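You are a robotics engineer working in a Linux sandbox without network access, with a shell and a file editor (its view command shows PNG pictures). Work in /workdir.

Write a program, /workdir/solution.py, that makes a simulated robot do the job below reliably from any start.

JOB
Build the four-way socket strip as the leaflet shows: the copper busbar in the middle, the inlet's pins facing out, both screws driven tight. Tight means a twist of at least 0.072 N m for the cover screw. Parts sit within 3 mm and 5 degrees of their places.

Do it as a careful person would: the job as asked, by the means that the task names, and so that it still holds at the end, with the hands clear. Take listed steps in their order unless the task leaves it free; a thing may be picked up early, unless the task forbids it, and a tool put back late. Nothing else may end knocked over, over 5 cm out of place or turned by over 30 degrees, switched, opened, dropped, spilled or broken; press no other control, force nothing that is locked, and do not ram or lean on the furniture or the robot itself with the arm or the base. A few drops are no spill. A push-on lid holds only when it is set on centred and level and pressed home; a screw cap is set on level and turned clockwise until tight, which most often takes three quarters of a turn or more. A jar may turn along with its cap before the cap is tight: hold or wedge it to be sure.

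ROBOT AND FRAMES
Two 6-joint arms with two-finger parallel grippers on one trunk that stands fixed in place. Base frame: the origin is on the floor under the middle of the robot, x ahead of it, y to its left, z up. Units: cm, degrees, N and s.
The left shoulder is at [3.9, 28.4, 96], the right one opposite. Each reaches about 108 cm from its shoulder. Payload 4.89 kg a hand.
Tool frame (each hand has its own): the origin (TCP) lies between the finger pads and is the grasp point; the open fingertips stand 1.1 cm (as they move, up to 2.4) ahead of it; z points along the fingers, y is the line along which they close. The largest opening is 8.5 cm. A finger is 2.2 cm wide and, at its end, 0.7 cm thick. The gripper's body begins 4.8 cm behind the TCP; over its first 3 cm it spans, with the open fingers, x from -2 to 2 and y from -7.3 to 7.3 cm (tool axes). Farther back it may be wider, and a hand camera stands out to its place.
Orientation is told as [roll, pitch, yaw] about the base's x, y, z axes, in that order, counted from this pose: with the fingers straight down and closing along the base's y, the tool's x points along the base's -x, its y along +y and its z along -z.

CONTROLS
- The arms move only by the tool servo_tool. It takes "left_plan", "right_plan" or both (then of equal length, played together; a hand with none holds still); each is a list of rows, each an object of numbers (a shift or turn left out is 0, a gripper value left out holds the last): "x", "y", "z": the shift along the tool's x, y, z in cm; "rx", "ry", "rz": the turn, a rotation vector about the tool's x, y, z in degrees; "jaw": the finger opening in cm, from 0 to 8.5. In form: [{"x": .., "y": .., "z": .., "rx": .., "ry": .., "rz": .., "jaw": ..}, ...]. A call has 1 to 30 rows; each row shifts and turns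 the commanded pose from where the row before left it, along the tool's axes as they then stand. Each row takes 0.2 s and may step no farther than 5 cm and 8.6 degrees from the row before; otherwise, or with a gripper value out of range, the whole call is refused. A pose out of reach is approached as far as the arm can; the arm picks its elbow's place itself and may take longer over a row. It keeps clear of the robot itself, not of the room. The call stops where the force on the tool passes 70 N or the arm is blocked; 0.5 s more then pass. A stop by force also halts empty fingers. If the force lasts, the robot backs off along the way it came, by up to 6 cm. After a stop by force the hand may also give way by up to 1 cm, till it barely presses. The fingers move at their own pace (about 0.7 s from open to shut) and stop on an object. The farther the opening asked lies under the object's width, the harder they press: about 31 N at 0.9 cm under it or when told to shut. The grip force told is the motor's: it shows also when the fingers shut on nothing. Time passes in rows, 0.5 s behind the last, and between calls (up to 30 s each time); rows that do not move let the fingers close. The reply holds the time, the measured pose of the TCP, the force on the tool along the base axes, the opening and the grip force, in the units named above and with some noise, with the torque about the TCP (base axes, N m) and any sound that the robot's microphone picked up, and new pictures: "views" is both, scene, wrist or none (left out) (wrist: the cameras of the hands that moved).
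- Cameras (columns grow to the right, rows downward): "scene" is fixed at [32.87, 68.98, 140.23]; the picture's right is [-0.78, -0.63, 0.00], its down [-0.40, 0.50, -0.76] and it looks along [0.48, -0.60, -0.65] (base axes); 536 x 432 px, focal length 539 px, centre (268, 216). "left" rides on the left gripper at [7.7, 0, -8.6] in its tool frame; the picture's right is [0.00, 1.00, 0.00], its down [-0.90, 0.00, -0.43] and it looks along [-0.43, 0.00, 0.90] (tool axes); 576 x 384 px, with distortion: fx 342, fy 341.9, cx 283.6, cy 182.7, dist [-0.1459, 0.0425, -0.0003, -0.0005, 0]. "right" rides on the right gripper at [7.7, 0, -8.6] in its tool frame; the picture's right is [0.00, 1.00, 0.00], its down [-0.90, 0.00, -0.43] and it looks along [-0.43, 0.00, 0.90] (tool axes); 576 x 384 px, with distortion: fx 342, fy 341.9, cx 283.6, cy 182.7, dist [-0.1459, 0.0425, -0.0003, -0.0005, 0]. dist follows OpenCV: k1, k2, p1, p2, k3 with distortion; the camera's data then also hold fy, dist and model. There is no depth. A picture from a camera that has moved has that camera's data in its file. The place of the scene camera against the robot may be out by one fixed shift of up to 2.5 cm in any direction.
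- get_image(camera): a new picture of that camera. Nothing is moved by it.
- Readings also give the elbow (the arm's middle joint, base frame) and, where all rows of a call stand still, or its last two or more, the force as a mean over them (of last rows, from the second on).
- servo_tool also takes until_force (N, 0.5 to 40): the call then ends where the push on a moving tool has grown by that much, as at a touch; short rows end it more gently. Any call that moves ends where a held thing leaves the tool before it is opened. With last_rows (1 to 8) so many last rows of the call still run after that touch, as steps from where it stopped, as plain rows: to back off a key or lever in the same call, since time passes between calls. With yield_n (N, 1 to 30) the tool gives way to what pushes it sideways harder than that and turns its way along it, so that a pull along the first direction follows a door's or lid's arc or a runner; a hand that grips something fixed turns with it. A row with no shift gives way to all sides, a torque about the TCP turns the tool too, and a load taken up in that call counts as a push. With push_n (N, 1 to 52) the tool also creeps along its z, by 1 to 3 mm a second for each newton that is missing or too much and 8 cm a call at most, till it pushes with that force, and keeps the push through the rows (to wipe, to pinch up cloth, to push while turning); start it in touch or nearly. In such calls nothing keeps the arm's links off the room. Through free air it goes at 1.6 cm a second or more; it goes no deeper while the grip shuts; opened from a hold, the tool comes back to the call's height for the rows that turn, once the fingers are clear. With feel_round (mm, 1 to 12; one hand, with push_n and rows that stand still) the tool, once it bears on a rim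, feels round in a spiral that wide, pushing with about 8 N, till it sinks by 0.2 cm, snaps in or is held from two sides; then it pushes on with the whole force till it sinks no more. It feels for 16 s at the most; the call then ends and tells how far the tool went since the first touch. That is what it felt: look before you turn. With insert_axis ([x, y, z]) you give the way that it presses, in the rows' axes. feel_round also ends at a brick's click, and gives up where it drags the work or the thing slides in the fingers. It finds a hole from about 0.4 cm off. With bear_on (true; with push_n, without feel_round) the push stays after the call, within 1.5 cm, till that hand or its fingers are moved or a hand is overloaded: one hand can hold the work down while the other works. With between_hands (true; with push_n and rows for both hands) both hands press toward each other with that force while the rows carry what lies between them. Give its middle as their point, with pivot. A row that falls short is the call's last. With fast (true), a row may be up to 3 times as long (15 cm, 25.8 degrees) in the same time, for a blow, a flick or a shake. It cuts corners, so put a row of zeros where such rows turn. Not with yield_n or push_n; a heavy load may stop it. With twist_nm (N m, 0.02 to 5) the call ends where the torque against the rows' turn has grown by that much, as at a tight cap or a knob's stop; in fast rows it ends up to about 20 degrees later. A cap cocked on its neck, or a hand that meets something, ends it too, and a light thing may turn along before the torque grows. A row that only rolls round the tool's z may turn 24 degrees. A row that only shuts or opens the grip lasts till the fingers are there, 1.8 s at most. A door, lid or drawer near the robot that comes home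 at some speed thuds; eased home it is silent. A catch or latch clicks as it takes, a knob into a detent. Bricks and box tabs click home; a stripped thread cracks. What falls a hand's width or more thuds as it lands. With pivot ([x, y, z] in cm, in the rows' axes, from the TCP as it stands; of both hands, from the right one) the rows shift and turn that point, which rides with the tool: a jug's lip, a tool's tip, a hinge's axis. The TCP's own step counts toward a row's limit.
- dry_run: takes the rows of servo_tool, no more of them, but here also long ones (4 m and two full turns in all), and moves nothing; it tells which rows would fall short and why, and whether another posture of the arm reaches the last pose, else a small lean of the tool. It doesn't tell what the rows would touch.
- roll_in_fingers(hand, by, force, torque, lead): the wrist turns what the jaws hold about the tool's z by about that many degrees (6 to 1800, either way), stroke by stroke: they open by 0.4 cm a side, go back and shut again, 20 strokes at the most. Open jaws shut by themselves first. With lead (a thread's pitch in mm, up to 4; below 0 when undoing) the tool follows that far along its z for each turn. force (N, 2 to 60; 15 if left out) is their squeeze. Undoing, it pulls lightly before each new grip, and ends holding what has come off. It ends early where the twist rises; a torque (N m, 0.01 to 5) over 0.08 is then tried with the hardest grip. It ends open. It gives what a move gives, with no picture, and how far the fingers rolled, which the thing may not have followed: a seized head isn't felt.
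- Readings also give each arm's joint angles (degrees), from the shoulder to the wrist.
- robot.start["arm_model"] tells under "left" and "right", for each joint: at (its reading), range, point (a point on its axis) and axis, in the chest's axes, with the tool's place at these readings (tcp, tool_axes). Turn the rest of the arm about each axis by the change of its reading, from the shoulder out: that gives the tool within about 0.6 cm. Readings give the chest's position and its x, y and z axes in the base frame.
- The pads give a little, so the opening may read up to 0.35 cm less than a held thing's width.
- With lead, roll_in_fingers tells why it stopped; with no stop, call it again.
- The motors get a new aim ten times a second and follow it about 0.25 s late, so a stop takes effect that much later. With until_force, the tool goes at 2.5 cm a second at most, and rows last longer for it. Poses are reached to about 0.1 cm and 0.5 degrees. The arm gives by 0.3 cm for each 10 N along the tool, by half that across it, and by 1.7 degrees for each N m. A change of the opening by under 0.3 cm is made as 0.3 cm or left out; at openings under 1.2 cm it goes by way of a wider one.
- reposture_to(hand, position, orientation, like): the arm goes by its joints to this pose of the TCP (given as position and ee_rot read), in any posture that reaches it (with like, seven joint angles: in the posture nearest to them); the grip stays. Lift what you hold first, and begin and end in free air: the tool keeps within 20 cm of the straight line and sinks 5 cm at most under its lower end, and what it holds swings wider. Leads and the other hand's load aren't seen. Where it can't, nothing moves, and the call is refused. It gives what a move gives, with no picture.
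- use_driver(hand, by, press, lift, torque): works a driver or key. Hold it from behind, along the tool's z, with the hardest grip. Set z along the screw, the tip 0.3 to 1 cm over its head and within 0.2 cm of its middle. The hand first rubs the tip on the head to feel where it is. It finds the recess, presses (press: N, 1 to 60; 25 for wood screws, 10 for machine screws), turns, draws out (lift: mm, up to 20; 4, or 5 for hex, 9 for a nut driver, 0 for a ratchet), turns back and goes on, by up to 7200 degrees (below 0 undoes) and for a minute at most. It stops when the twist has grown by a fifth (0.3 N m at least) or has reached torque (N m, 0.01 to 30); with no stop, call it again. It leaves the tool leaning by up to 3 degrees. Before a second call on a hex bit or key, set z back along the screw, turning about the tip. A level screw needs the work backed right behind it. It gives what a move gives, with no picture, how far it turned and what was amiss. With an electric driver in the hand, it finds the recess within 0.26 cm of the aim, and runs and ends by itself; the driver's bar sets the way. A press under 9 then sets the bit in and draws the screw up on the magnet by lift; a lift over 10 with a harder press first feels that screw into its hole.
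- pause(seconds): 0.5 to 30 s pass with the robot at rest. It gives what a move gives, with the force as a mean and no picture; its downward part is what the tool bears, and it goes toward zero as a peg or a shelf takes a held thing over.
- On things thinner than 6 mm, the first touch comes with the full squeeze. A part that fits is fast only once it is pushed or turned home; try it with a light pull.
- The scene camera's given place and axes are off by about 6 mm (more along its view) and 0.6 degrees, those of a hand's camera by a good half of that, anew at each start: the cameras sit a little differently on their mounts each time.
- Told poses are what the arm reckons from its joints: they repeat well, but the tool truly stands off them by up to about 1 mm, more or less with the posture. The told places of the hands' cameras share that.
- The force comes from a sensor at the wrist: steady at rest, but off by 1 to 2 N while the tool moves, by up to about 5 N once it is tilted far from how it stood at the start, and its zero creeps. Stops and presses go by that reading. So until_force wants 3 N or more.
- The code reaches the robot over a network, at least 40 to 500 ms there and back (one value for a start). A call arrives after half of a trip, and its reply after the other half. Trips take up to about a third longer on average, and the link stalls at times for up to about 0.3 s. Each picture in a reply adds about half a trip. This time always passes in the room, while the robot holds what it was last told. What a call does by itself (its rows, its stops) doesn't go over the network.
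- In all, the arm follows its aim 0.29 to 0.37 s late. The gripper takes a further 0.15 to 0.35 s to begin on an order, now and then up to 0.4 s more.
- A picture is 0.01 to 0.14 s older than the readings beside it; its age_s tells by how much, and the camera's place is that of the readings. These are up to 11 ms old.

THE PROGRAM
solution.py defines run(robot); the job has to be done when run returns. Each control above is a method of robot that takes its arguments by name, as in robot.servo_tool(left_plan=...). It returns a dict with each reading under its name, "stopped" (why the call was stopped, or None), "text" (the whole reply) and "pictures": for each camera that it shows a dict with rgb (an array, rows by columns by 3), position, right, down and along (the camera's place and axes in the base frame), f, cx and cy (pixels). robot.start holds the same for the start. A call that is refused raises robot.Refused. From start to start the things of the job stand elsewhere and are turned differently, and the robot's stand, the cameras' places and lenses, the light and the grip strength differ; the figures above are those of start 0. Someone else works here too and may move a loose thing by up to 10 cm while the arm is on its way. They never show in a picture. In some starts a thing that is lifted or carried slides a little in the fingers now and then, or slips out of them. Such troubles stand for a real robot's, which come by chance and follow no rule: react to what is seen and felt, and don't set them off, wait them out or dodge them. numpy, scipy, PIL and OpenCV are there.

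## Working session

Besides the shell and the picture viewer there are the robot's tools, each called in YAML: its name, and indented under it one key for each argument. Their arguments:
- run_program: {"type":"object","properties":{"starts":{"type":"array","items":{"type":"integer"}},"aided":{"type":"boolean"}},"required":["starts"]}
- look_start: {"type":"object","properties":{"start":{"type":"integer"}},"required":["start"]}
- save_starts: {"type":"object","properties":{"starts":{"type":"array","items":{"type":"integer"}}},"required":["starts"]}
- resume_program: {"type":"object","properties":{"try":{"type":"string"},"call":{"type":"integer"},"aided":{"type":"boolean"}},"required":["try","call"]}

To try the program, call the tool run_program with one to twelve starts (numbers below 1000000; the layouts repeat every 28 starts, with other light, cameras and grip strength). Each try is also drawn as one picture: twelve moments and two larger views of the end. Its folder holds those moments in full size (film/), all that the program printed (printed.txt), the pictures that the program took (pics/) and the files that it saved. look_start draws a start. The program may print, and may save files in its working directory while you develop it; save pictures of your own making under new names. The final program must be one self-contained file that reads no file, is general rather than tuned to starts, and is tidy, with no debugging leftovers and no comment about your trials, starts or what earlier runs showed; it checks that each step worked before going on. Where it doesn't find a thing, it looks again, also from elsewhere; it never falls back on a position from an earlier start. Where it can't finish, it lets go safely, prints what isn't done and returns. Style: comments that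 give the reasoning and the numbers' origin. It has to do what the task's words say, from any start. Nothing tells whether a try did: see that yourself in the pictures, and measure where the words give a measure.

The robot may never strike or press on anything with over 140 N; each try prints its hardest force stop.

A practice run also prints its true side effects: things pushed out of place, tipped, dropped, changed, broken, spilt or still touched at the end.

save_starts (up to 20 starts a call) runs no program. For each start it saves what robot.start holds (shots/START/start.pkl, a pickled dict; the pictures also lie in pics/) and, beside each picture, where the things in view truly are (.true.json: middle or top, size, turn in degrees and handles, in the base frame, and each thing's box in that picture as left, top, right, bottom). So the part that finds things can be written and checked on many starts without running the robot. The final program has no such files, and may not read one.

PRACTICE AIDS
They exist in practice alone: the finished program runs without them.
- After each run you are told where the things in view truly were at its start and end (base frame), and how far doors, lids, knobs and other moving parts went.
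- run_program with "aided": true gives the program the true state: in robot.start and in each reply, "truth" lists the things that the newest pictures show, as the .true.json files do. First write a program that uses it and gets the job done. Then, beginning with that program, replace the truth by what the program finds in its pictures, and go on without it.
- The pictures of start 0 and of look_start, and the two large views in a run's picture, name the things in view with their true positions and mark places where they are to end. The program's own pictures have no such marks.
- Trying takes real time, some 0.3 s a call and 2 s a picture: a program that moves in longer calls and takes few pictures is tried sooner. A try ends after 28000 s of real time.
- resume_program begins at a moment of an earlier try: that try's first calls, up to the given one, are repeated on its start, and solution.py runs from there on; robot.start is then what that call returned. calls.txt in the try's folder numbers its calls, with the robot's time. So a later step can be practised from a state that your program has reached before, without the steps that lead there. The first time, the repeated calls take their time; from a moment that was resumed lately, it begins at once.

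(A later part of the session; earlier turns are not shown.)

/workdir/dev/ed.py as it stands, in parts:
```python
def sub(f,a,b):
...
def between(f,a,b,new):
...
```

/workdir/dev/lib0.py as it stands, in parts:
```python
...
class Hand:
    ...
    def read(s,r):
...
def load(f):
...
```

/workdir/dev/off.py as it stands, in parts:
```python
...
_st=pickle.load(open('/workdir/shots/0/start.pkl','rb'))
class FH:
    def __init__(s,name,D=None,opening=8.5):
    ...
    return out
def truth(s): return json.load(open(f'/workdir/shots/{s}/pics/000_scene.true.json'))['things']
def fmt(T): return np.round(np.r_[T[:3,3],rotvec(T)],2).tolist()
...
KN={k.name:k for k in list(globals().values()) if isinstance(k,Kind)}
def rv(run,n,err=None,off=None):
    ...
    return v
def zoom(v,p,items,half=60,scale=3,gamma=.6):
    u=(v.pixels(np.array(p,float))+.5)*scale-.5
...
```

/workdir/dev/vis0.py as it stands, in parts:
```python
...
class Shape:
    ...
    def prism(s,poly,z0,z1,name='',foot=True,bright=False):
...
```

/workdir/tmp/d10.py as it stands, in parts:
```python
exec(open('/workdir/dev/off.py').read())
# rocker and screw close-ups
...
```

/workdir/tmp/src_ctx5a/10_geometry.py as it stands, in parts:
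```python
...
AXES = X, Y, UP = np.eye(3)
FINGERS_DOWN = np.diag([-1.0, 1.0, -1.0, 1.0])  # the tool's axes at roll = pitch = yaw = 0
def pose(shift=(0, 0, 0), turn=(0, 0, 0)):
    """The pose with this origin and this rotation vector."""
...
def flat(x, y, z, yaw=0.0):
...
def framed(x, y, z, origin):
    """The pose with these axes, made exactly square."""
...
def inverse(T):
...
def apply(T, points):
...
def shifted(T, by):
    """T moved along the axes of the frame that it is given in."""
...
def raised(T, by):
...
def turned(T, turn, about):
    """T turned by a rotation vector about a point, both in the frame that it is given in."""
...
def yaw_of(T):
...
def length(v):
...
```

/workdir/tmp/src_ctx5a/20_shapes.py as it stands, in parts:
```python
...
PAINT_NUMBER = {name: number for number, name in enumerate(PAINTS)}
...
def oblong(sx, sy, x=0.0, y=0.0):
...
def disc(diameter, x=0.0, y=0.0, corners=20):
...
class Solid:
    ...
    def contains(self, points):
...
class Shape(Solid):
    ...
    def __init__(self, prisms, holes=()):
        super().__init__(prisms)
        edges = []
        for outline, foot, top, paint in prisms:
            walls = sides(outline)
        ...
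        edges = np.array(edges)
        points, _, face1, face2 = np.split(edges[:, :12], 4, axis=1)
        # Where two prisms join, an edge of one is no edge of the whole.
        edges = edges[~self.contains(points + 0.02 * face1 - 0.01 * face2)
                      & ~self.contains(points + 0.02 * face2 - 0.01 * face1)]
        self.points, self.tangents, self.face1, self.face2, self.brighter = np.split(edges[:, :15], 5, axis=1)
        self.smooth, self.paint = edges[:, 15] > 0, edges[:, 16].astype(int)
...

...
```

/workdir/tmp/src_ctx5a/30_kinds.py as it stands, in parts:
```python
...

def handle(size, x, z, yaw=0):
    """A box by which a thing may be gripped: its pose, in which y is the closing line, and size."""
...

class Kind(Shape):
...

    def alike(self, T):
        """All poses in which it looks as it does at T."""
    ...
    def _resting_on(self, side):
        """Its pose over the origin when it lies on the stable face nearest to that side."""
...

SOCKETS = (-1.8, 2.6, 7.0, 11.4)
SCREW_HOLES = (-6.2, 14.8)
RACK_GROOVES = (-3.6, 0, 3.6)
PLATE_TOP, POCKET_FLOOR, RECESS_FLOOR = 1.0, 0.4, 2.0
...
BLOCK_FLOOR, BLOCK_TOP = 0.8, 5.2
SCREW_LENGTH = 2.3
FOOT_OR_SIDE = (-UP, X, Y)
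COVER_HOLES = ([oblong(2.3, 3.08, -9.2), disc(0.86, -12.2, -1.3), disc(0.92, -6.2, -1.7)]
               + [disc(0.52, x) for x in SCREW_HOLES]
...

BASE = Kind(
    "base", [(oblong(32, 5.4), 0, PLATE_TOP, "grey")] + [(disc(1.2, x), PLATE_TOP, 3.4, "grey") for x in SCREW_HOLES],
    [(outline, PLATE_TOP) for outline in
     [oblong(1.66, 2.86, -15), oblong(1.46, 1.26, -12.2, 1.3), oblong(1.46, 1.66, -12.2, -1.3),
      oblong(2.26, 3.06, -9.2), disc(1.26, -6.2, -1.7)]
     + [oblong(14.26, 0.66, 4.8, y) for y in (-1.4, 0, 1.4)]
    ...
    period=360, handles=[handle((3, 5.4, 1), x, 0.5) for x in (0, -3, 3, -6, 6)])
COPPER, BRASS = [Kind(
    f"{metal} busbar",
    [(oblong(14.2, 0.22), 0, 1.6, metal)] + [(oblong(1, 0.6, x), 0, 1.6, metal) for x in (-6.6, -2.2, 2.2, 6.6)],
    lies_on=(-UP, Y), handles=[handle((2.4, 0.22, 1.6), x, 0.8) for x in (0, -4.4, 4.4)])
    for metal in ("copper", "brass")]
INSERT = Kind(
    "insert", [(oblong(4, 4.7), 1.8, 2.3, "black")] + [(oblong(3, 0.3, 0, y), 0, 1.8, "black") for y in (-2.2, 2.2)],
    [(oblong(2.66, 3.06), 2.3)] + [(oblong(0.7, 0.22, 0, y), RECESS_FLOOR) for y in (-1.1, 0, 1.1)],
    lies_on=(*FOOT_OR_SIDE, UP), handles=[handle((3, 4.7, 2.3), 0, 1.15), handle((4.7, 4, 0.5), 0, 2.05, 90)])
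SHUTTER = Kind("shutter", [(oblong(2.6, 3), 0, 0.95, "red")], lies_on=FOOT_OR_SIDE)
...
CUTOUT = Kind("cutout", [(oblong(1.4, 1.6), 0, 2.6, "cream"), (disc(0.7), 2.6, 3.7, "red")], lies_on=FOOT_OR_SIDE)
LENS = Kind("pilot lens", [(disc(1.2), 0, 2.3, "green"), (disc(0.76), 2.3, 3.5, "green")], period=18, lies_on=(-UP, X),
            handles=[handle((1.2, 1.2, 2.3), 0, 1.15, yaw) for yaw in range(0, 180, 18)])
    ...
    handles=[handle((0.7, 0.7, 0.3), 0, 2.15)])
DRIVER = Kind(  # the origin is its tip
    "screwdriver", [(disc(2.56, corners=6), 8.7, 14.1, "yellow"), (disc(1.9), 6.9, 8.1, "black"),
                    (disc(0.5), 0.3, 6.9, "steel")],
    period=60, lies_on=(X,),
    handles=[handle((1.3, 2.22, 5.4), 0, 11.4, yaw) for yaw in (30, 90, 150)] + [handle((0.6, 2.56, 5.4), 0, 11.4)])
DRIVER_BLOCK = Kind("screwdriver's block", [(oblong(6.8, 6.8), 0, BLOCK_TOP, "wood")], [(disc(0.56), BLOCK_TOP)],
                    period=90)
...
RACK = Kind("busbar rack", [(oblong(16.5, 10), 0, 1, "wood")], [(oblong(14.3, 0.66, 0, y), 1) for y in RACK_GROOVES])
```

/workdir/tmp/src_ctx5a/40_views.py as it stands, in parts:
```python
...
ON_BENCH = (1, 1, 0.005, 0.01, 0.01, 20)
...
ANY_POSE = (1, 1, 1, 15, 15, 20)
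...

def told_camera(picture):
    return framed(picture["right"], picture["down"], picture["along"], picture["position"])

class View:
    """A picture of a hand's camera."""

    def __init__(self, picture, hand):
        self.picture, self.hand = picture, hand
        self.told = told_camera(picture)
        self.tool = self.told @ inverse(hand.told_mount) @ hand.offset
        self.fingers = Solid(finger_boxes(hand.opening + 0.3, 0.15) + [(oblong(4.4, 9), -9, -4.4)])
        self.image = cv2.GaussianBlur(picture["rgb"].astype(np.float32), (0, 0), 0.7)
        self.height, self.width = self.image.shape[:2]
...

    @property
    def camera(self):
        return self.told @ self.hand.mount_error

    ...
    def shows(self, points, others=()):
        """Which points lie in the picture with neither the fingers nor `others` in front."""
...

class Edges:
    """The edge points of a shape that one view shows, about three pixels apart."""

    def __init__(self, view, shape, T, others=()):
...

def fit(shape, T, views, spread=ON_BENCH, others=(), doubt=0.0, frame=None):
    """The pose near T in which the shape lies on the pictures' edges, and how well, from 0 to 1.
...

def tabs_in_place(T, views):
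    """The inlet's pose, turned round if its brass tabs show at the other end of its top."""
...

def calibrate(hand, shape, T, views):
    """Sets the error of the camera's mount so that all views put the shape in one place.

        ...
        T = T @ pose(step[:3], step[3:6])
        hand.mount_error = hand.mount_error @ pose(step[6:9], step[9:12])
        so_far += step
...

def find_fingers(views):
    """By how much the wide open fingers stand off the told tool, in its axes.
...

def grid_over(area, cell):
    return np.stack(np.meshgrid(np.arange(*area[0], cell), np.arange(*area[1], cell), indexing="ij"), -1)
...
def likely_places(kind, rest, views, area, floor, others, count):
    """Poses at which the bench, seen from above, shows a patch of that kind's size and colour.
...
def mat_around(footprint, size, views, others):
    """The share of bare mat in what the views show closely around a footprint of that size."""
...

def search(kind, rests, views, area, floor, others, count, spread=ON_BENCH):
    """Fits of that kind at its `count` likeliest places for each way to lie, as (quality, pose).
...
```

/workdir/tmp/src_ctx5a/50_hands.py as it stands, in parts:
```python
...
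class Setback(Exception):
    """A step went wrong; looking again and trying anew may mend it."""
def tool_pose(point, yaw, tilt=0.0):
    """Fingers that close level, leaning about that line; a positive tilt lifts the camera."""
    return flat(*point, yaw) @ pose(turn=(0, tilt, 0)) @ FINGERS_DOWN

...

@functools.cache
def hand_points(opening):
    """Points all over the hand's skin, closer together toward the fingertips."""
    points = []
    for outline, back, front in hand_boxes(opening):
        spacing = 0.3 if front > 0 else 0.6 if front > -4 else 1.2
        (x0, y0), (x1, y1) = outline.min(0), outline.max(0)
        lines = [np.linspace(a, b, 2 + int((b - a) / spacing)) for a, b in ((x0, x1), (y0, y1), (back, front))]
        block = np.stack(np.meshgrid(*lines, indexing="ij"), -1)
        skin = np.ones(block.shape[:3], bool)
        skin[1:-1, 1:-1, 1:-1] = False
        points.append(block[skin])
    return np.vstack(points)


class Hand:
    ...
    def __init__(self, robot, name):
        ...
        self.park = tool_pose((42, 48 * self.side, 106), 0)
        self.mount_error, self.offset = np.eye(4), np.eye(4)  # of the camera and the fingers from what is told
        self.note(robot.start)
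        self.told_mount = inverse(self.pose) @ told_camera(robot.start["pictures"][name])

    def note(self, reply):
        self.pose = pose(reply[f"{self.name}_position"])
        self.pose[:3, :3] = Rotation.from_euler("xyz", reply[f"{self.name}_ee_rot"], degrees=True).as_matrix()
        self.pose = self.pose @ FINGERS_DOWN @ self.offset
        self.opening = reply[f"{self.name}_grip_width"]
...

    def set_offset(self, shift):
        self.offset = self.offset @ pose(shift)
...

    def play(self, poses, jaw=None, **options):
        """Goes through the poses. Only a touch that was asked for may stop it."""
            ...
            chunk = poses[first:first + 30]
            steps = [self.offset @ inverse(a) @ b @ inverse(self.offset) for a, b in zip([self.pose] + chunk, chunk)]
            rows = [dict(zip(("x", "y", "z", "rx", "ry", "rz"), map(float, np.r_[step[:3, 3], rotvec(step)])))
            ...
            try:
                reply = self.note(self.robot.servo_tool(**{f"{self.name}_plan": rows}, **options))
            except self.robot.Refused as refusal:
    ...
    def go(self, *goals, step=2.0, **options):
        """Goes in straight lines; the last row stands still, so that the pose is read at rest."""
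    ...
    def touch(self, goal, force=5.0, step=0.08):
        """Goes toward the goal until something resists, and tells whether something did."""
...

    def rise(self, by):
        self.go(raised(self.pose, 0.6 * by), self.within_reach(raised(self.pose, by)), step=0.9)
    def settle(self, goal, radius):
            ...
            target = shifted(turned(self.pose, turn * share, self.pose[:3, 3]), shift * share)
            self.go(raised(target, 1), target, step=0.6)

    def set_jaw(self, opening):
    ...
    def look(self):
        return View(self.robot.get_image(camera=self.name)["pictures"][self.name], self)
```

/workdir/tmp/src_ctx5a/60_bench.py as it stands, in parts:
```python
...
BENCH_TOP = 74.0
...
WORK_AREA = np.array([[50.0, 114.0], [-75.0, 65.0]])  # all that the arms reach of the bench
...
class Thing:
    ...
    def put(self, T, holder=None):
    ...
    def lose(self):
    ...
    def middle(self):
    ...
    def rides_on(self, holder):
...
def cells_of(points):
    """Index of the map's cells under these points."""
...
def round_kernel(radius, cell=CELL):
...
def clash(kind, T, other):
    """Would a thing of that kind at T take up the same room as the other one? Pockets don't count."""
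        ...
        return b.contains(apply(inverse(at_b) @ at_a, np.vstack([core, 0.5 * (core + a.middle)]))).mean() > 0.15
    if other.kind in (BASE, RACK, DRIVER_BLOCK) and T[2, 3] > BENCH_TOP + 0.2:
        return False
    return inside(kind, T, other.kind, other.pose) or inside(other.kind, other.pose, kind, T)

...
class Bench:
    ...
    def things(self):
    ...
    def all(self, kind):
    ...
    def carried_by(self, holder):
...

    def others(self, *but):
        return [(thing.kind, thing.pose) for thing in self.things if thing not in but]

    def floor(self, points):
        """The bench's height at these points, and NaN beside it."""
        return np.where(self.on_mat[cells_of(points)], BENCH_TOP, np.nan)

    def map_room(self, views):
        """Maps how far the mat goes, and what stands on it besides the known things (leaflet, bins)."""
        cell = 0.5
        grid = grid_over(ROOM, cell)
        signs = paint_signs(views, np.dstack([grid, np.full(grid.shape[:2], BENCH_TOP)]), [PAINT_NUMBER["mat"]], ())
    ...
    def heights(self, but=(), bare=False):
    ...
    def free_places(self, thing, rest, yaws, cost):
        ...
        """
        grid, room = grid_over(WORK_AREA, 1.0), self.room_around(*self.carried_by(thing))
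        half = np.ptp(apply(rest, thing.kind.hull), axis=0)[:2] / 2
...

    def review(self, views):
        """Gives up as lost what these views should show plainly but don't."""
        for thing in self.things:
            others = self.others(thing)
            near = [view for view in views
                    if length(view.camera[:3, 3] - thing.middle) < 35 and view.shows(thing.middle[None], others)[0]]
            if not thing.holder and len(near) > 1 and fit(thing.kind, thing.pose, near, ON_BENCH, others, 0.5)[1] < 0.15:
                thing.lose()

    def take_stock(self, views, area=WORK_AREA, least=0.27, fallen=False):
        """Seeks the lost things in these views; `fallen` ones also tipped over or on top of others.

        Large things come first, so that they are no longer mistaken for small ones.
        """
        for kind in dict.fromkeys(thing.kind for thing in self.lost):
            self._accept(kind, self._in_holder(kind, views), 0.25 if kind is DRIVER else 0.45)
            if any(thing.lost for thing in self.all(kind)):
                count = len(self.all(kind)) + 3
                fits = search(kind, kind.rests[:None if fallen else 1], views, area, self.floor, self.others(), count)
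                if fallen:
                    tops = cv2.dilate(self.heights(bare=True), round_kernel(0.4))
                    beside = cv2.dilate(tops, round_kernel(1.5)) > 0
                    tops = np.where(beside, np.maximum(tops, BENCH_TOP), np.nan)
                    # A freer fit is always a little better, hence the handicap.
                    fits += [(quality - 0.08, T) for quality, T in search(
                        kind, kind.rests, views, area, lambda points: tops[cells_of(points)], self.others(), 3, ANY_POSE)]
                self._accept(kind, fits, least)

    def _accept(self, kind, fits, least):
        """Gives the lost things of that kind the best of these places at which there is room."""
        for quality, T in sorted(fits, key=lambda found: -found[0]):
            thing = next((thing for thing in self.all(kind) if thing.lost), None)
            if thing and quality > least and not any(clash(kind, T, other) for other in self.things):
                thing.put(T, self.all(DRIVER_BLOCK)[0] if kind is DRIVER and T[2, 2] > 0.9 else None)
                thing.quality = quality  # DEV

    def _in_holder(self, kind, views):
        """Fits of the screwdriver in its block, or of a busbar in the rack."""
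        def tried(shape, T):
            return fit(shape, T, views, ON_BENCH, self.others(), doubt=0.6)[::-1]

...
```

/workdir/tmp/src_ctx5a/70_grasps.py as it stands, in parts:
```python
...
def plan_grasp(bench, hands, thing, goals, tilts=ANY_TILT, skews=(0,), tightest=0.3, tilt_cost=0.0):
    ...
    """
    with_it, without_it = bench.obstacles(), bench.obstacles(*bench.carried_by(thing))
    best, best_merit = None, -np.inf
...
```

View /workdir/tmp/a.png

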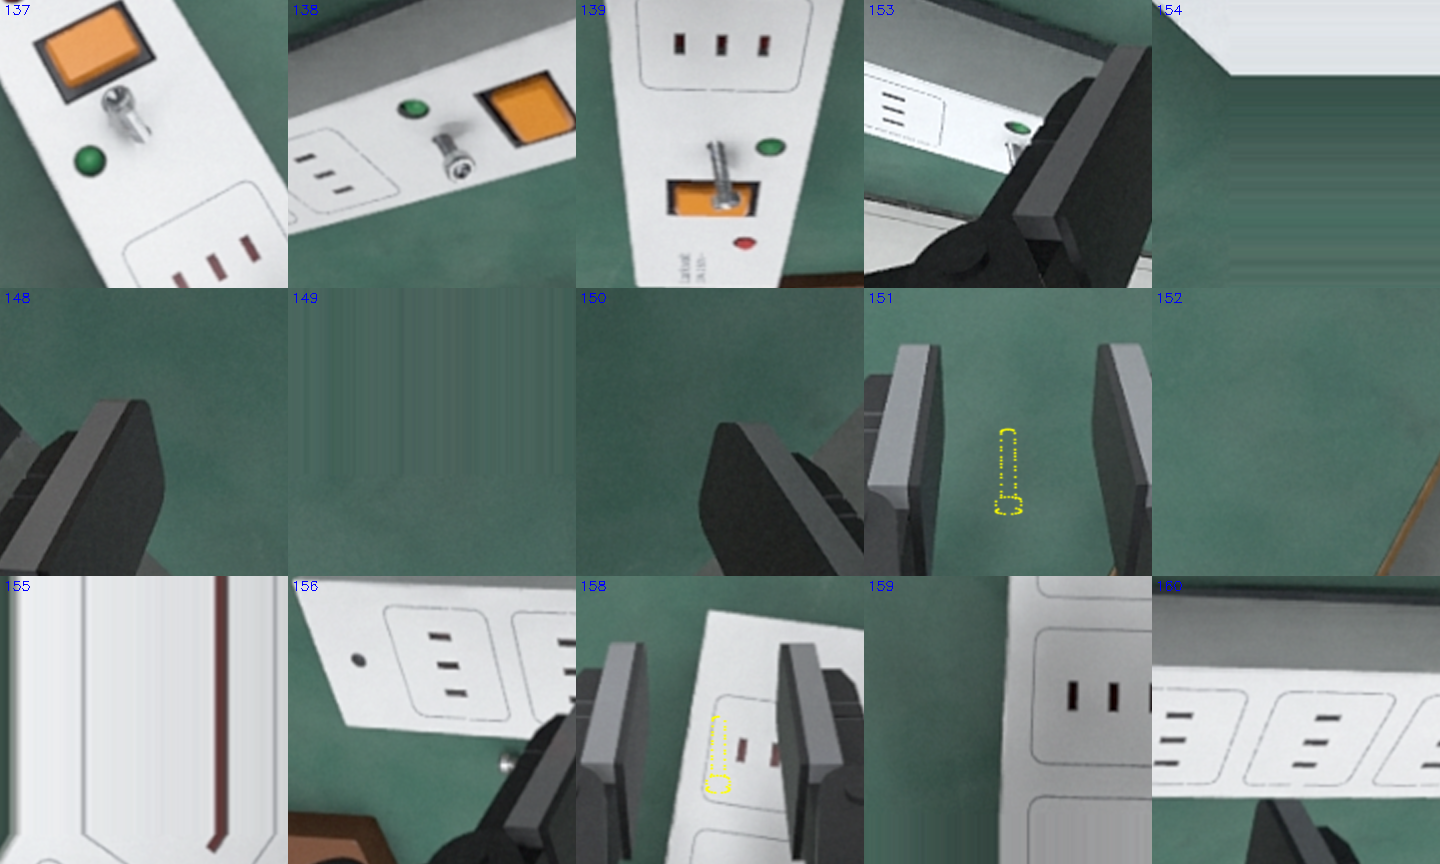

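```bash
cd /workdir; export OMP_NUM_THREADS=1 OPENBLAS_NUM_THREADS=1; cat > dev/p1.py <<'E'
exec(open('/workdir/dev/ed.py').read())
f='src/20_shapes.py'
sub(f,'''        super().__init__(prisms)
        edges = []
''','''        super().__init__(prisms)
        self.prisms, self.holes, edges = prisms, holes, []
''')
sub(f,'''        points, _, face1, face2 = np.split(edges[:, :12], 4, axis=1)
        # Where two prisms join, an edge of one is no edge of the whole.
        edges = edges[~self.contains(points + 0.02 * face1 - 0.01 * face2)
                      & ~self.contains(points + 0.02 * face2 - 0.01 * face1)]
''','''        points, _, face1, face2, brighter = np.split(edges[:, :15], 5, axis=1)
        # Where two prisms join, an edge of one is no edge of the whole; nor is the rim of a filled hole.
        edges = edges[~self.contains(points + 0.02 * face1 - 0.01 * face2 - 0.1 * brighter)
                      & ~self.contains(points + 0.02 * face2 - 0.01 * face1)]
''')
f='src/30_kinds.py'
between(f,'def handle(','    def alike(','''def handle(size, x, z, turn=(0, 0, 0)):
    """A box by which a thing may be gripped: its pose, in which y is the closing line, and size."""
    return pose((x, 0, z), turn), np.array(size, float)


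def mark(x, y, z, left, right):
    """A spot that differs in colour from the places at these two y beside it."""
    return [(x, y, z), (x, left, z), (x, right, z)]


class Kind(Shape):
    """A sort of thing.

    period:     the turn about its z after which it is the same again
    lies_on:    the sides on which it can lie, the usual one first
    handles:    where it may be gripped, best first; by default its first prism, either way
    half_turns: the axes about which half a turn changes little but where its `marks` are
    """

    def __init__(self, name, prisms, holes=(), period=180, lies_on=(-UP,), handles=None, half_turns=(), marks=()):
        super().__init__(prisms, holes)
        self.name, self.period, self.half_turns, self.marks = name, period, half_turns, np.array(marks)
        self.paints = sorted({PAINT_NUMBER[paint] for _, _, top, paint in prisms if top >= prisms[0][2]})
        sx, sy, sz = np.ptp(self.corners[0], axis=0)
        self.handles = handles or [handle((sx, sy, sz), 0, sz / 2), handle((sy, sx, sz), 0, sz / 2, 90 * UP)]
        self.rests = [self._resting_on(side) for side in lies_on]

''')
sub(f,'''

SOCKETS = (''','''

@functools.cache
def assembled(kind, parts):
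    """That kind with parts standing in it, each (kind, x, y, z, yaw), as one shape."""
    prisms, holes = list(kind.prisms), list(kind.holes)
    for part, x, y, z, yaw in parts:
        turn = flat(0, 0, 0, yaw)[:2, :2].T
        prisms += [(outline @ turn + (x, y), foot + z, top + z, paint) for outline, foot, top, paint in part.prisms]
        holes += [(outline @ turn + (x, y), rim + z) for outline, rim in part.holes]
    prisms.sort(key=lambda prism: -np.ptp(prism[0], axis=0).prod() * (prism[2] - prism[1]))
    return Kind(kind.name, prisms, holes, kind.period) if parts else kind


SOCKETS = (''')
between(f,'SCREW_LENGTH = 2.3','FOOT_OR_SIDE','SCREW_SHAFT, SCREW_LENGTH = 2.0, 2.32\n')
between(f,'COVER_HOLES = (','\nBASE = Kind','CONTACTS = (-6.6, -2.2, 2.2, 6.6)  # along a busbar\n')
between(f,'COPPER, BRASS = [Kind(','INSERT = Kind','''COPPER, BRASS = [Kind(  # its marks are the dark slots in the tops of its contacts
    f"{metal} busbar", [(oblong(14.2, 0.22), 0, 1.6, metal)] + [(oblong(1, 0.6, x), 0, 1.6, metal) for x in CONTACTS],
    lies_on=(-UP, Y), half_turns=[X], marks=[mark(x, 0, 1.6, -0.2, 0.2) for x in CONTACTS],
    handles=([handle((2.4, 0.22, 1.6), x, 0.8) for x in (0, -4.4, 4.4)]
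             + [handle((1.6, 1.6, 0.6), x, 0.8, 90 * X) for x in (-6.3, 6.3)]))
    for metal in ("copper", "brass")]
''')
sub(f,'handle((4.7, 4, 0.5), 0, 2.05, 90)','handle((4.7, 4, 0.5), 0, 2.05, 90 * UP)')
between(f,'LENS = Kind(','DRIVER = Kind(','''LENS = Kind("pilot lens", [(disc(1.2), 0, 2.3, "green"), (disc(0.76), 2.3, 3.35, "green")], period=18, lies_on=(-UP, X),
            handles=[handle((1.2, 1.2, 2.3), 0, 1.15, yaw * UP) for yaw in range(0, 180, 18)])
ROCKER = Kind("rocker", [(oblong(2.2, 3), 0, 3.2, "black"), (oblong(1.65, 2.4), 3.2, 3.45, "black"),
                         (oblong(1.65, 2.4), 3.45, 3.75, "orange")], lies_on=(*FOOT_OR_SIDE, UP))
INLET = Kind(  # its pins are on the -x face; its marks are the three brass tabs on top, which lie toward +x
    "inlet", [(oblong(1.6, 2.8), 0, 2.4, "black")], period=360, lies_on=(*FOOT_OR_SIDE, -X, -Y, UP),
    half_turns=AXES, marks=[mark(0.35, y, 2.4, y - 0.37, y + 0.37) for y in (-0.75, 0, 0.75)])
COVER = Kind(
    "cover", [(oblong(32.5, 5.9), 0, 3, "white")],
    [(outline, 3) for outline in [oblong(2.3, 3.08, -9.2), disc(0.86, -12.2, -1.3), disc(0.92, -6.2, -1.7)]
     + [disc(0.52, x) for x in SCREW_HOLES] + [oblong(0.77, 0.28, x, y) for x in SOCKETS for y in (-1.1, 0, 1.1)]],
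    period=360, lies_on=(-UP, Y, -Y),
    handles=([handle((3, 5.9, 3), x, 1.5) for x in (0, -4, 4, -8, 8)]
             + [handle((3, 3, 5.9), x, 1.5, 90 * X) for x in (-4, 4)]))
SCREW = Kind(  # the origin is its tip; its marks are the shaft and the flanks of the head
    "screw", [(disc(0.8), SCREW_SHAFT, SCREW_LENGTH, "steel"), (disc(0.4), 0, SCREW_SHAFT, "steel")],
    period=18, lies_on=(X,), handles=[handle((0.8, 0.85, 0.32), 0, 2.16)], half_turns=[Y],
    marks=[mark(0.2, 0, z, -0.6, 0.6) for z in (0.4, 0.9, 1.4)] + [mark(0.3, y, 2.16, -0.75, 0.75) for y in (-0.27, 0.27)])
''')
sub(f,'handle((1.3, 2.22, 5.4), 0, 11.4, yaw) for yaw in (30, 90, 150)] + [','handle((1.3, 2.22, 5.4), 0, 11.4, yaw * UP) for yaw in (30, 90, 150)]\n    + [')

f='src/40_views.py'
between(f,'def told_camera(','        self.fingers =','''class View:
    """A picture of a hand's camera.

    The camera's place is reckoned from the tool's, so that the two share their errors.
    """

    def __init__(self, picture, hand):
        self.picture, self.hand, self.tool = picture, hand, hand.pose
''')
sub(f,'return self.told @ self.hand.mount_error','return self.tool @ self.hand.mount')
sub(f,'''

class Edges:''','''
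    def shades_at(self, pixels):
        """The logarithms of red, green and blue at a table of pixels."""
        return np.log(cv2.remap(self.image, pixels.astype(np.float32), None, cv2.INTER_LINEAR) + 8)


class Edges:''')
between(f,'def tabs_in_place(','def calibrate(','''def mark_contrasts(kind, T, views, others):
    """For each of a kind's marks, the sum of its contrasts in these views, and of the views' weights."""
    sums = np.zeros((2, len(kind.marks)))
    for view in views:
        eye = apply(inverse(T), view.camera[:3, 3])
        facing = T @ flat(0, 0, 0, math.degrees(math.atan2(eye[1], eye[0]))) if kind is SCREW else T
        points = apply(facing, kind.marks)
        pixels = view.pixels(points)
        shades = view.shades_at(pixels)
        contrast = np.minimum(length(shades[:, 1:] - shades[:, :1]).min(1), 0.6)
        sharp = np.clip(length(pixels[:, 1] - pixels[:, 2]) / 3 - 1, 0, 1)  # the blur is about three pixels wide
        weight = sharp * view.shows(points[:, 0], [(kind, facing), *others])
        sums += weight * contrast, weight
    return sums


def right_way_round(kind, T, views, others):
    """Of the poses that look much like T, the one whose marks are there where they should show."""
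    def evidence(T):
        contrast, weight = mark_contrasts(kind, T, views, others)
        return np.sum(contrast - 0.2 * weight)

    turns = [T @ turned(np.eye(4), 180 * axis, kind.middle) for axis in kind.half_turns]
    if kind is SCREW:
        turns = [turned(T, 180 * UP, apply(T, kind.middle))]
    return max([T, *turns], key=lambda other: evidence(other) + 0.1 * (other is T)) if turns else T


''')
sub(f,'Sets the error of the camera\'s mount so','Corrects the camera\'s mount so')
sub(f,'hand.mount_error = hand.mount_error @','hand.mount = hand.mount @')
between(f,'def find_fingers(','def grid_over(','')
f='src/50_hands.py'
sub(f,'''        self.mount_error, self.offset = np.eye(4), np.eye(4)  # of the camera and the fingers from what is told
        self.note(robot.start)
        self.told_mount = inverse(self.pose) @ told_camera(robot.start["pictures"][name])
''','''        self.note(robot.start)
        camera = robot.start["pictures"][name]
        self.mount = inverse(self.pose) @ framed(camera["right"], camera["down"], camera["along"], camera["position"])
''')
sub(f,' @ FINGERS_DOWN @ self.offset',' @ FINGERS_DOWN')
between(f,'    def set_offset(','    @property','')
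sub(f,'self.offset @ inverse(a) @ b @ inverse(self.offset)','inverse(a) @ b')
sub(f,'def play(self, poses, jaw=None, **options)','def play(self, poses, jaw=None, views="none", **options)')
sub(f,'rows}, **options))','rows}, views=views, **options))')
sub(f,'''    def rise(self''','''    def descend(self, goal):
        """Goes down a way that should be free, and backs off if it is not."""
        if self.touch(goal, 8, 0.5):
            self.rise(2)
            raise Setback("the hand met something on its way down")

    def rise(self''')
sub(f,'''            self.go(raised(target, 1), target, step=0.6)
''','''            self.go(raised(target, 1), step=0.6)
            self.descend(shifted(target, 0 * UP))
''')
sub(f,'View(self.robot.get_image(camera=self.name)["pictures"][self.name], self)','View(self.play([self.pose], views="wrist")["pictures"][self.name], self)')
E
python3 dev/p1.py; python3 - <<'E'
import pickle
s=pickle.load(open('/workdir/shots/0/start.pkl','rb'))
for j in s['arm_model']['right']['joints'] if 'joints' in s['arm_model']['right'] else s['arm_model']['right'].items(): print(j)
E
```

```text
('at', [11.88, 4.01, 0.0, 101.28, 105.28, 89.98, 11.88])
('range', [[-170.0, 170.0], [-95.0, 112.0], [0.0, 0.0], [2.0, 164.0], [-66.0, 273.0], [-170.0, 170.0], [-175.0, 175.0]])
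('point', [[6.0, -42.0, 0.0], [3.16, -28.5, 0.0], [3.16, -28.5, 0.0], [8.76, -40.7, 42.4], [45.77, -32.92, 32.06], [43.15, -20.49, 32.06], [52.93, -18.43, 22.06]])
('axis', [[0.0, 0.0, 1.0], [-0.2059, 0.9786, 0.0], [0.0, 0.0, 0.0], [-0.2059, 0.9786, 0.0], [0.2059, -0.9786, 0.0], [-0.9786, -0.2059, 0.0001], [-0.0001, 0.0004, -1.0]])
('slides', [False, False, False, False, False, False, False])
('tcp', [52.93, -18.42, 7.86])
('tool_axes', [[-1.0, 0.0, 0.0001], [0.0, 1.0, 0.0004], [-0.0001, 0.0004, -1.0]])
```

```bash
cd /workdir; export OMP_NUM_THREADS=1 OPENBLAS_NUM_THREADS=1; cat > dev/p1.py <<'E'
exec(open('/workdir/dev/ed.py').read())
f='src/30_kinds.py'
between(f,'    period:     the turn','        self.paints =','''    period:  the turn about its z after which it is the same again
    lies_on: the sides on which it can lie, the usual one first
    handles: where it may be gripped, best first; by default its first prism, either way
    marks:   small features that tell which way round it is, where its outline hardly does
    """

    def __init__(self, name, prisms, holes=(), period=180, lies_on=(-UP,), handles=None, marks=()):
        super().__init__(prisms, holes)
        self.name, self.period, self.marks = name, period, np.array(marks)
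''')
sub(f,' half_turns=[X],','')
sub(f,'half_turns=AXES, ','')
sub(f,' half_turns=[Y],','')
f='src/40_views.py'
between(f,'def mark_contrasts(','def calibrate(','''def mark_contrast(kind, T, views, others):
    """How plainly a kind's marks show at T: under 0.1 if they are missing, 0.2 if they are out of sight."""
    total, weights = np.full(len(kind.marks), 0.2 * 0.3), 0.3
    for view in views:
        eye = apply(inverse(T), view.camera[:3, 3])
        facing = T @ flat(0, 0, 0, math.degrees(math.atan2(eye[1], eye[0]))) if kind is SCREW else T
        points = apply(facing, kind.marks)
        pixels = view.pixels(points)
        shades = view.shades_at(pixels)
        sharp = np.clip(length(pixels[:, 1] - pixels[:, 2]) / 3 - 1, 0, 1)  # the blur is about three pixels wide
        weight = sharp * view.shows(points[:, 0], [(kind, facing), *others])
        total, weights = total + weight * length(shades[:, 1:] - shades[:, :1]).min(1), weights + weight
    return (np.min if kind is SCREW else np.mean)(total / weights)


def right_way_round(kind, T, views, others):
    """T, or the pose with half a turn more on the bench if the marks show clearly better there."""
    other = turned(T, 180 * UP, apply(T, kind.middle))
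    if len(kind.marks) and mark_contrast(kind, other, views, others) > mark_contrast(kind, T, views, others) + 0.02:
        return other
    return T


''')
f='src/50_hands.py'
between(f,'    def descend(','    def rise(','''    def descend(self, *goals):
        """Goes down a way that should be free, and backs off if it is not."""
        if self.go(*goals, step=0.5, until_force=8)["stopped"]:
            self.rise(2)
            raise Setback("the hand met something on its way down")

''')
sub(f,'''            self.go(raised(target, 1), step=0.6)
            self.descend(shifted(target, 0 * UP))
''','''            self.descend(raised(target, 1), target)
''')
f='dev/off.py'
between(f,'class FH:','def truth(','''def told_camera(p): return framed(p['right'],p['down'],p['along'],p['position'])
class FH:
    def __init__(s,name,D=None,opening=8.5):
        s.name=name; s.opening=opening
        s.told_mount=inverse(shifted(FINGERS_DOWN,_st[name+'_position']))@told_camera(_st['pictures'][name]); s.mount=s.told_mount@(np.eye(4) if D is None else D)
    def view(s,pic): s.pose=told_camera(pic)@inverse(s.told_mount); return View(pic,s)
CALS=pickle.load(open('/workdir/tmp/cals.pkl','rb'))
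def survey(s,cal=True):
    out=[]
    for h in ('left','right'):
        H=FH(h,CALS[s,h] if cal else None); out+=[H.view(pickle.load(open(f'/workdir/survey/{s}/{h}_{k}.pkl','rb'))['pic']) for k in range(4)]
    return out
''')
between(f,'def rv(','def zoom(','''def rv(run,n):
    d=pickle.load(open(glob.glob(f'/workdir/runs/{run}/v{n:03d}.pkl')[0],'rb')); pic=d['pic']; pic['rgb']=cv2.imdecode(pic['rgb'],1)
    H=FH(d['hand'],None,d['opening'])
    if 'pose' in d: H.pose,H.mount=d['pose'],d['mount']
    else: off=d.get('offset',np.eye(4)); H.pose=told_camera(pic)@inverse(d['mount'])@off; H.mount=inverse(off)@d['mount']@d['err']
    v=View(pic,H); T=[(n,T,h) for n,T,h in d['things'] if n!='strip']+[(n,T@pose((0,0,z)),h) for k,T,h in d['things'] if k=='strip' for n,z in (('base',0),('cover',.7))]
    v.things=[(KN[n],T) for n,T,h in T]; v.held=[v.things[i] for i,t in enumerate(T) if t[2]]
    return v
''')
E
python3 dev/p1.py; cat > dev/x5.py <<'E'
exec(open('/workdir/dev/off.py').read())
# marks: contrast at the believed pose and turned round, by view distance
for run in ('020_start0','020_start3','020_start6','020_start9'):
    R={}
    for n in range(21,len(glob.glob(f'runs/{run}/v*.pkl'))+1):
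        if run=='020_start9' and n>130: break
        v=rv(run,n)
        for k,T in v.things:
            if not len(k.marks) or length(v.camera[:3,3]-T[:3,3])>26 or any(T is h[1] for h in v.held): continue
            o=[x for x in v.things if x[1] is not T]
            if not v.shows(apply(T,[k.middle]),o)[0]: continue
            T2,q=fit(k,T,[v],ON_BENCH,o,0.5)
            if q<.35: continue
            R.setdefault(k.name,[]).append((mark_contrast(k,T2,[v],o),mark_contrast(k,turned(T2,180*UP,apply(T2,k.middle)) if k.period!=180 else T2@pose((.0,0,0))@pose((1.2,0,0)),[v],o)))
    for k,r in R.items():
        r=np.array(r); print(run,k,len(r),'true',np.percentile(r[:,0],(0,10,50,90)),'false',np.percentile(r[:,1],(10,50,90,100)))
        if k=='screw': print('   ',np.round(r,2).tolist())
E
python3 dev/x5.py
```

```text
020_start0 brass busbar 81 true [0.2  0.2  0.34 0.71] false [0.2  0.4  0.79 1.19]
020_start0 screw 12 true [0.14 0.19 0.2  0.37] false [0.13 0.2  0.2  0.2 ]
    [[0.2, 0.12], [0.14, 0.18], [0.24, 0.2], [0.19, 0.2], [0.2, 0.2], [0.2, 0.2], [0.23, 0.2], [0.2, 0.2], [0.4, 0.09], [0.19, 0.19], [0.38, 0.2], [0.2, 0.2]]
020_start0 copper busbar 33 true [0.2  0.2  0.2  0.52] false [0.2  0.2  0.71 1.  ]
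020_start0 inlet 1 true [0.99 0.99 0.99 0.99] false [0.06 0.06 0.06 0.06]
020_start3 screw 40 true [0.14 0.17 0.21 0.3 ] false [0.07 0.13 0.22 0.24]
    [[0.2, 0.09], [0.3, 0.23], [0.25, 0.1], [0.27, 0.1], [0.19, 0.16], [0.35, 0.13], [0.28, 0.08], [0.2, 0.1], [0.28, 0.08], [0.17, 0.13], [0.2, 0.19], [0.2, 0.13], [0.2, 0.19], [0.2, 0.13], [0.17, 0.23], [0.15, 0.19], [0.2, 0.07], [0.18, 0.2], [0.28, 0.16], [0.3, 0.07], [0.42, 0.23], [0.2, 0.11], [0.2, 0.2], [0.18, 0.22], [0.2, 0.1], [0.24, 0.22], [0.15, 0.12], [0.21, 0.18], [0.21, 0.06], [0.14, 0.12], [0.17, 0.15], [0.28, 0.24], [0.22, 0.06], [0.24, 0.15], [0.36, 0.19], [0.21, 0.15], [0.27, 0.09], [0.23, 0.19], [0.29, 0.07], [0.23, 0.13]]
020_start3 copper busbar 28 true [0.2  0.2  0.42 0.7 ] false [0.2  0.41 0.87 1.07]
020_start3 brass busbar 75 true [0.2  0.2  0.67 1.02] false [0.2  0.54 0.96 1.5 ]
020_start3 inlet 25 true [0.18 0.36 0.62 1.03] false [0.07 0.12 0.17 0.2 ]
020_start6 brass busbar 69 true [0.2  0.2  0.48 0.95] false [0.2  0.55 0.87 1.34]
020_start6 copper busbar 26 true [0.2  0.2  0.26 0.69] false [0.2  0.28 0.7  0.85]
020_start6 inlet 11 true [0.97 0.98 1.01 1.05] false [0.06 0.07 0.1  0.1 ]
020_start9 brass busbar 48 true [0.2  0.2  0.66 0.92] false [0.2  0.54 0.9  1.42]
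020_start9 screw 91 true [0.1  0.13 0.2  0.3 ] false [0.07 0.1  0.19 0.22]
    [[0.12, 0.08], [0.26, 0.12], [0.13, 0.06], [0.15, 0.1], [0.18, 0.1], [0.2, 0.12], [0.19, 0.08], [0.33, 0.13], [0.21, 0.17], [0.34, 0.07], [0.2, 0.11], [0.18, 0.1], [0.49, 0.12], [0.21, 0.11], [0.2, 0.1], [0.24, 0.1], [0.22, 0.07], [0.3, 0.2], [0.13, 0.14], [0.18, 0.1], [0.16, 0.12], [0.18, 0.05], [0.25, 0.08], [0.17, 0.12], [0.2, 0.06], [0.32, 0.07], [0.22, 0.09], [0.18, 0.08], [0.11, 0.08], [0.25, 0.15], [0.29, 0.11], [0.19, 0.05], [0.13, 0.12], [0.4, 0.07], [0.21, 0.06], [0.36, 0.06], [0.29, 0.07], [0.22, 0.11], [0.24, 0.07], [0.21, 0.13], [0.19, 0.09], [0.18, 0.19], [0.15, 0.11], [0.21, 0.21], [0.17, 0.1], [0.2, 0.21], [0.19, 0.1], [0.19, 0.07], [0.18, 0.09], [0.19, 0.08], [0.17, 0.11], [0.2, 0.1], [0.14, 0.09], [0.19, 0.19], [0.13, 0.12], [0.2, 0.11], [0.18, 0.06], [0.2, 0.08], [0.13, 0.22], [0.22, 0.13], [0.2, 0.2], [0.17, 0.16], [0.2, 0.1], [0.19, 0.21], [0.15, 0.17], [0.16, 0.08], [0.19, 0.07], [0.27, 0.08], [0.19, 0.15], [0.15, 0.1], [0.23, 0.11], [0.21, 0.06], [0.2, 0.2], [0.31, 0.1], [0.22, 0.06], [0.32, 0.07], [0.1, 0.11], [0.2, 0.08], [0.15, 0.14], [0.16, 0.12], [0.19, 0.2], [0.46, 0.13], [0.21, 0.1], [0.19, 0.12], [0.2, 0.07], [0.2, 0.16], [0.15, 0.14], [0.2, 0.16], [0.11, 0.16], [0.18, 0.19], [0.13, 0.07]]
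020_start9 copper busbar 16 true [0.2  0.2  0.46 0.7 ] false [0.2  0.46 0.6  0.97]
020_start9 inlet 15 true [0.68 0.88 1.03 1.14] false [0.06 0.07 0.09 0.12]
```

```bash
cd /workdir; export OMP_NUM_THREADS=1 OPENBLAS_NUM_THREADS=1; cat > dev/x5.py <<'E'
exec(open('/workdir/dev/off.py').read())
# mean colour picture of lying screws in their own frame, by view
ims=[]
for run,ns in (('020_start9',(126,127,128,129,130,160,161)),('020_start3',(29,30,31)),('020_start0',range(21,140))):
    for n in ns:
        try: v=rv(run,n)
        except Exception: continue
        for k,T in v.things:
            if k is not SCREW or length(v.camera[:3,3]-T[:3,3])>24 or T[2,3]>74.5: continue
            o=[x for x in v.things if x[1] is not T]
            if not v.shows(apply(T,k.hull),o).all(): continue
            c=[fit(k,t,[v],ON_BENCH,o,0.5) for t in (T,turned(T,180*UP,apply(T,k.middle)))]
            if max(q for _,q in c)<.35: continue
            row=[]
            for T2,q in c:
                eye=apply(inverse(T2),v.camera[:3,3]); F=T2@flat(0,0,0,math.degrees(math.atan2(eye[1],eye[0])))
                g=np.stack(np.meshgrid([0.1],np.linspace(-1,1,60),np.linspace(-.5,2.9,102),indexing='ij'),-1)[0].transpose(1,0,2)
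                px=v.pixels(apply(F,g)).astype(np.float32); im=cv2.remap(v.picture['rgb'][:,:,::-1].copy(),px,None,cv2.INTER_CUBIC)
                im=cv2.resize(np.clip(255*(im/255.)**.7,0,255).astype(np.uint8),None,fx=1.5,fy=1.5)
                p=v.pixels(apply(F,k.marks)); sh=v.shades_at(p); cc=length(sh[:,1:]-sh[:,:1]).min(1)
                cv2.putText(im,f'{q:.2f}',(2,10),0,.35,(255,255,0),1); cv2.putText(im,' '.join(f'{x*100:.0f}' for x in cc),(0,150),0,.3,(0,255,255),1); row.append(im)
            ims.append(np.hstack(row))
while len(ims)%8: ims.append(ims[0]*0)
ims=ims[:32]
cv2.imwrite('/workdir/tmp/a.png',np.vstack([np.hstack(ims[i:i+8]) for i in range(0,len(ims),8)]))
E
python3 dev/x5.py
```

```text
(no output)
```

View /workdir/tmp/a.png

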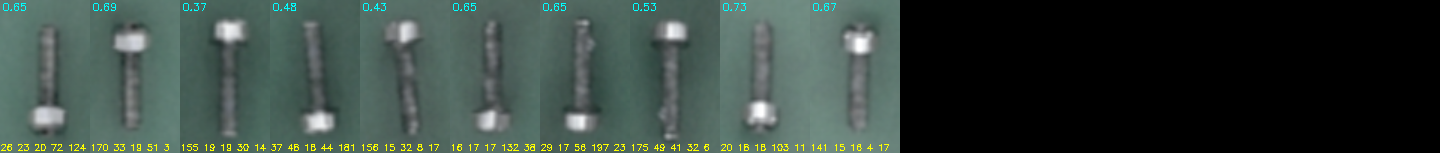

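```bash
cd /workdir; export OMP_NUM_THREADS=1 OPENBLAS_NUM_THREADS=1; cat > dev/p1.py <<'E'
exec(open('/workdir/dev/ed.py').read())
f='src/30_kinds.py'
sub(f,'its marks are the shaft and the flanks of the head','its marks lie across its bright head, which is twice as wide as the shaft')
sub(f,'marks=[mark(0.2, 0, z, -0.6, 0.6) for z in (0.4, 0.9, 1.4)] + [mark(0.3, y, 2.16, -0.75, 0.75) for y in (-0.27, 0.27)])',
      'marks=[mark(x, y, 2.16, -0.75, 0.75) for x, y in ((0.3, -0.27), (0.4, 0), (0.3, 0.27))])')
f='src/40_views.py'
sub(f,'under 0.1 if they are missing, 0.2 if they are out of sight."""','about 0.1 if they are missing, over 0.4 if they are there."""')
sub(f,'''    total, weights = np.full(len(kind.marks), 0.2 * 0.3), 0.3
''','''    contrasts, weights = [0.25], [0.5]  # what is told of marks that are out of sight
''')
between(f,'        weight = sharp * view.shows(','def right_way_round','''        contrasts += [*length(shades[:, 1:] - shades[:, :1]).min(1)]
        weights += [*sharp * view.shows(points[:, 0], [(kind, facing), *others])]
    return np.average(contrasts, weights=weights)


''')
sub(f,'others) + 0.02:','others) + 0.1:')
between(f,'def search(',None,'''def judge(kind, T, views, others):
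    """A factor on the quality of a fit at a new place: thin evidence and missing marks count against it."""
    shown = sum(view.shows(apply(T, kind.hull), others).mean() for view in views)
    factor = np.interp(shown, (0.3, 1.5), (0.3, 1))
    if len(kind.marks):
        factor *= np.interp(mark_contrast(kind, T, views, others), (0.1, 0.25, 0.4), (0.3, 0.85, 1))
    return factor


def search(kind, rests, views, area, floor, others, count, spread=ON_BENCH):
    """Fits of that kind at its `count` likeliest places for each way to lie, as (quality, pose).

    Unless it is sought on the bench only, just the things of its own colour are masked.
    """
    masked = [(other, T) for other, T in others if spread is ON_BENCH or set(other.paints) & set(kind.paints)]
    fits = []
    for rest in rests:
        size = np.ptp(apply(rest, kind.hull), axis=0)[:2]
        period = kind.period if abs(rest[2, 2]) > 0.9 else 360
        step = 180 if size.max() > 1.7 * size.min() else 45
        for place in likely_places(kind, rest, views, area, floor, masked, count):
            near = sorted((view for view in views if view.shows(apply(place, [0.5 * UP]), others)[0]),
                          key=lambda view: length(view.camera[:3, 3] - place[:3, 3]))[:3]
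            for yaw in range(0, period, step):
                T, quality = fit(kind, place @ flat(0, 0, 0, yaw) @ rest, near, spread, others, doubt=0.8)
                if kind is SCREW and spread is ON_BENCH:  # the edges of the leaflet and of labels look like one
                    quality *= np.interp(mat_around(T @ inverse(rest), size, near, [*others, (kind, T)]), (0.5, 0.85), (0.2, 1))
                fits.append((quality * judge(kind, T, near, others), T))
    return fits
''')
sub(f,'def fit(shape, T, views, spread=ON_BENCH, others=(), doubt=0.0, frame=None):','def fit(shape, T, views, spread=ON_BENCH, others=(), doubt=0.0, frame=None):')

f='src/60_bench.py'
sub(f,'''    if other.kind in (BASE, RACK, DRIVER_BLOCK) and T[2, 3] > BENCH_TOP + 0.2:
        return False
''','''    pair = {kind, other.kind}
    if T[2, 3] > BENCH_TOP + 0.2 and (pair & {BASE, RACK, DRIVER_BLOCK, COVER} or pair == {INSERT, SHUTTER}):
        return False
''')
between(f,'    def others(','    def floor(','''    def others(self, *but):
        """Kind and pose of the things, but for these and what they carry."""
        return [(thing.kind, thing.pose) for thing in self.things if not any(thing in self.carried_by(b) for b in but)]

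    def shape_of(self, thing):
        """A thing's shape together with what stands in it."""
        parts = [(part.kind, inverse(thing.pose) @ part.pose) for part in self.stock
                 if part.rides_on(thing) and part.kind is not SCREW]
        return assembled(thing.kind, tuple((kind, *np.round([*T[:3, 3], yaw_of(T)], 2)) for kind, T in parts))

''')
sub(f,'self.room_around(*self.carried_by(thing))','self.room_around(thing)')
between(f,'    def review(','    def _in_holder(','''    def review(self, views):
        """Gives up as lost what these views should show plainly but don't."""
        for thing in [thing for thing in self.things if not thing.holder]:
            shape, others = self.shape_of(thing), self.others(thing)
            near = [view for view in views
                    if length(view.camera[:3, 3] - thing.middle) < 35 and view.shows(thing.middle[None], others)[0]]
            if len(near) > 1 and fit(shape, thing.pose, near, ON_BENCH, others, 0.5)[1] < 0.15:
                thing.lose()

    def take_stock(self, views, area=WORK_AREA, least=0.27, fallen=False):
        """Seeks the lost things in these views; `fallen` ones also tipped over or on top of others.

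        Large things come first, so that they are no longer mistaken for small ones.
        """
        for kind in dict.fromkeys(thing.kind for thing in self.lost):
            self._accept(kind, self._in_holder(kind, views), 0.25 if kind is DRIVER else 0.45)
            lost = [thing for thing in self.all(kind) if thing.lost]
            if lost:
                shape, others = self.shape_of(lost[0]), self.others()
                fits = search(shape, kind.rests[:None if fallen else 1], views, area, self.floor, others, len(lost) + 4)
                # A freer fit is always a little better, hence the handicap.
                fits += [(quality - 0.08, T) for quality, T in (self._on_others(shape, lost, views, area) if fallen else ())]
                self._accept(kind, fits, least)

    def _on_others(self, shape, lost, views, area):
        """Fits in any pose: where the lost things were last, and on or against other things."""
        others, tops = self.others(), cv2.dilate(self.heights(bare=True), round_kernel(0.4))
        tops = np.where(cv2.dilate(tops, round_kernel(1.5)) > 0, np.maximum(tops, BENCH_TOP), np.nan)
        fits = search(shape, lost[0].kind.rests, views, area, lambda points: tops[cells_of(points)], others, 3, ANY_POSE)
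        for thing, doubt in itertools.product(lost, (0, 0.7)):
            T, quality = fit(shape, thing.pose, views, ANY_POSE, others, doubt)
            fits.append((quality * judge(shape, T, views, others), T))
        return fits

    def is_supported(self, kind, T):
        """Would it neither float nor be sunk in the bench at T?"""
        points = apply(T, kind.points)
        gaps = points[:, 2] - np.maximum(cv2.dilate(self.heights(bare=True), round_kernel(0.4))[cells_of(points)], BENCH_TOP)
        return points[:, 2].min() > BENCH_TOP - 0.3 and gaps.min() < 0.4

    def _accept(self, kind, fits, least):
        """Gives the lost things of that kind the best of these places at which they can be."""
        for quality, T in sorted(fits, key=lambda found: -found[0]):
            thing = next((thing for thing in self.all(kind) if thing.lost), None)
            if (thing and quality > least and self.is_supported(kind, T)
                    and not any(clash(kind, T, other) for other in self.things)):
                thing.put(T, self.all(DRIVER_BLOCK)[0] if kind is DRIVER and T[2, 2] > 0.9 else None)
                thing.quality = quality  # DEV

''')
sub('src/70_grasps.py','bench.obstacles(*bench.carried_by(thing))','bench.obstacles(thing)')
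E
python3 dev/p1.py; (time python3 dev/t1.py 0 2 4 6 8 10 12 14 16 18 20 22 24 26 > tmp/o1.txt) 2>&1 | grep real & python3 dev/t1.py 1 3 5 7 9 11 13 15 17 19 21 23 25 27 > tmp/o2.txt; wait; cat tmp/o1.txt tmp/o2.txt | sort -n
```

```text
real	5m59.306s
     MISS brass busbar [61.3, 30.4, 74.8] [ 20.3 -19.5]
     MISS brass busbar [61.4, 28.2, 74.8] [ 8.5 -0.9]
     MISS brass busbar [65.5, 22.3, 74.8] [ 17.  -82.5]
     MISS copper busbar [85.7, 12.8, 74.8] [86.7  9. ]
     MISS copper busbar [85.7, 13.7, 74.8] [3.5 0.1]
     MISS copper busbar [85.8, 28.8, 74.8] [90.5  4. ]
     MISS copper busbar [88.9, 14.0, 74.8] [ 90. -21.]
0 24s ['copper busbar', 'screw'] screw 37
1 27s [] screw 42
2 28s [] 
3 22s [] 
4 26s ['pilot lens'] screw 40 brass 45 rocke 43
5 24s ['copper busbar', 'screw'] screw 38
6 25s [] screw 44
7 27s ['screw'] 
8 28s [] screw 39 screw 31
9 25s [] 
10 24s [] 
11 27s [] screw 40 shutt 39 rocke 41
12 24s ['screw'] 
13 22s [] screw 38 pilot 43
14 25s [] 
15 25s ['screw'] screw 37 coppe 37 rocke 39
16 26s ['copper busbar', 'brass busbar', 'screw'] screw 44 brass 29
17 25s [] screw 43 coppe 38
18 24s [] brass 44 rocke 42 surge 39
19 26s ['screw', 'screw'] 
20 23s [] 
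21 24s [] screw 39
22 27s [] coppe 44
23 25s [] screw 43 coppe 33
24 27s [] screw 28 coppe 32
25 27s ['brass busbar', 'screw'] screw 43 coppe 28
26 25s ['screw'] screw 38
27 26s ['brass busbar'] screw 44 coppe 27 brass 37
```

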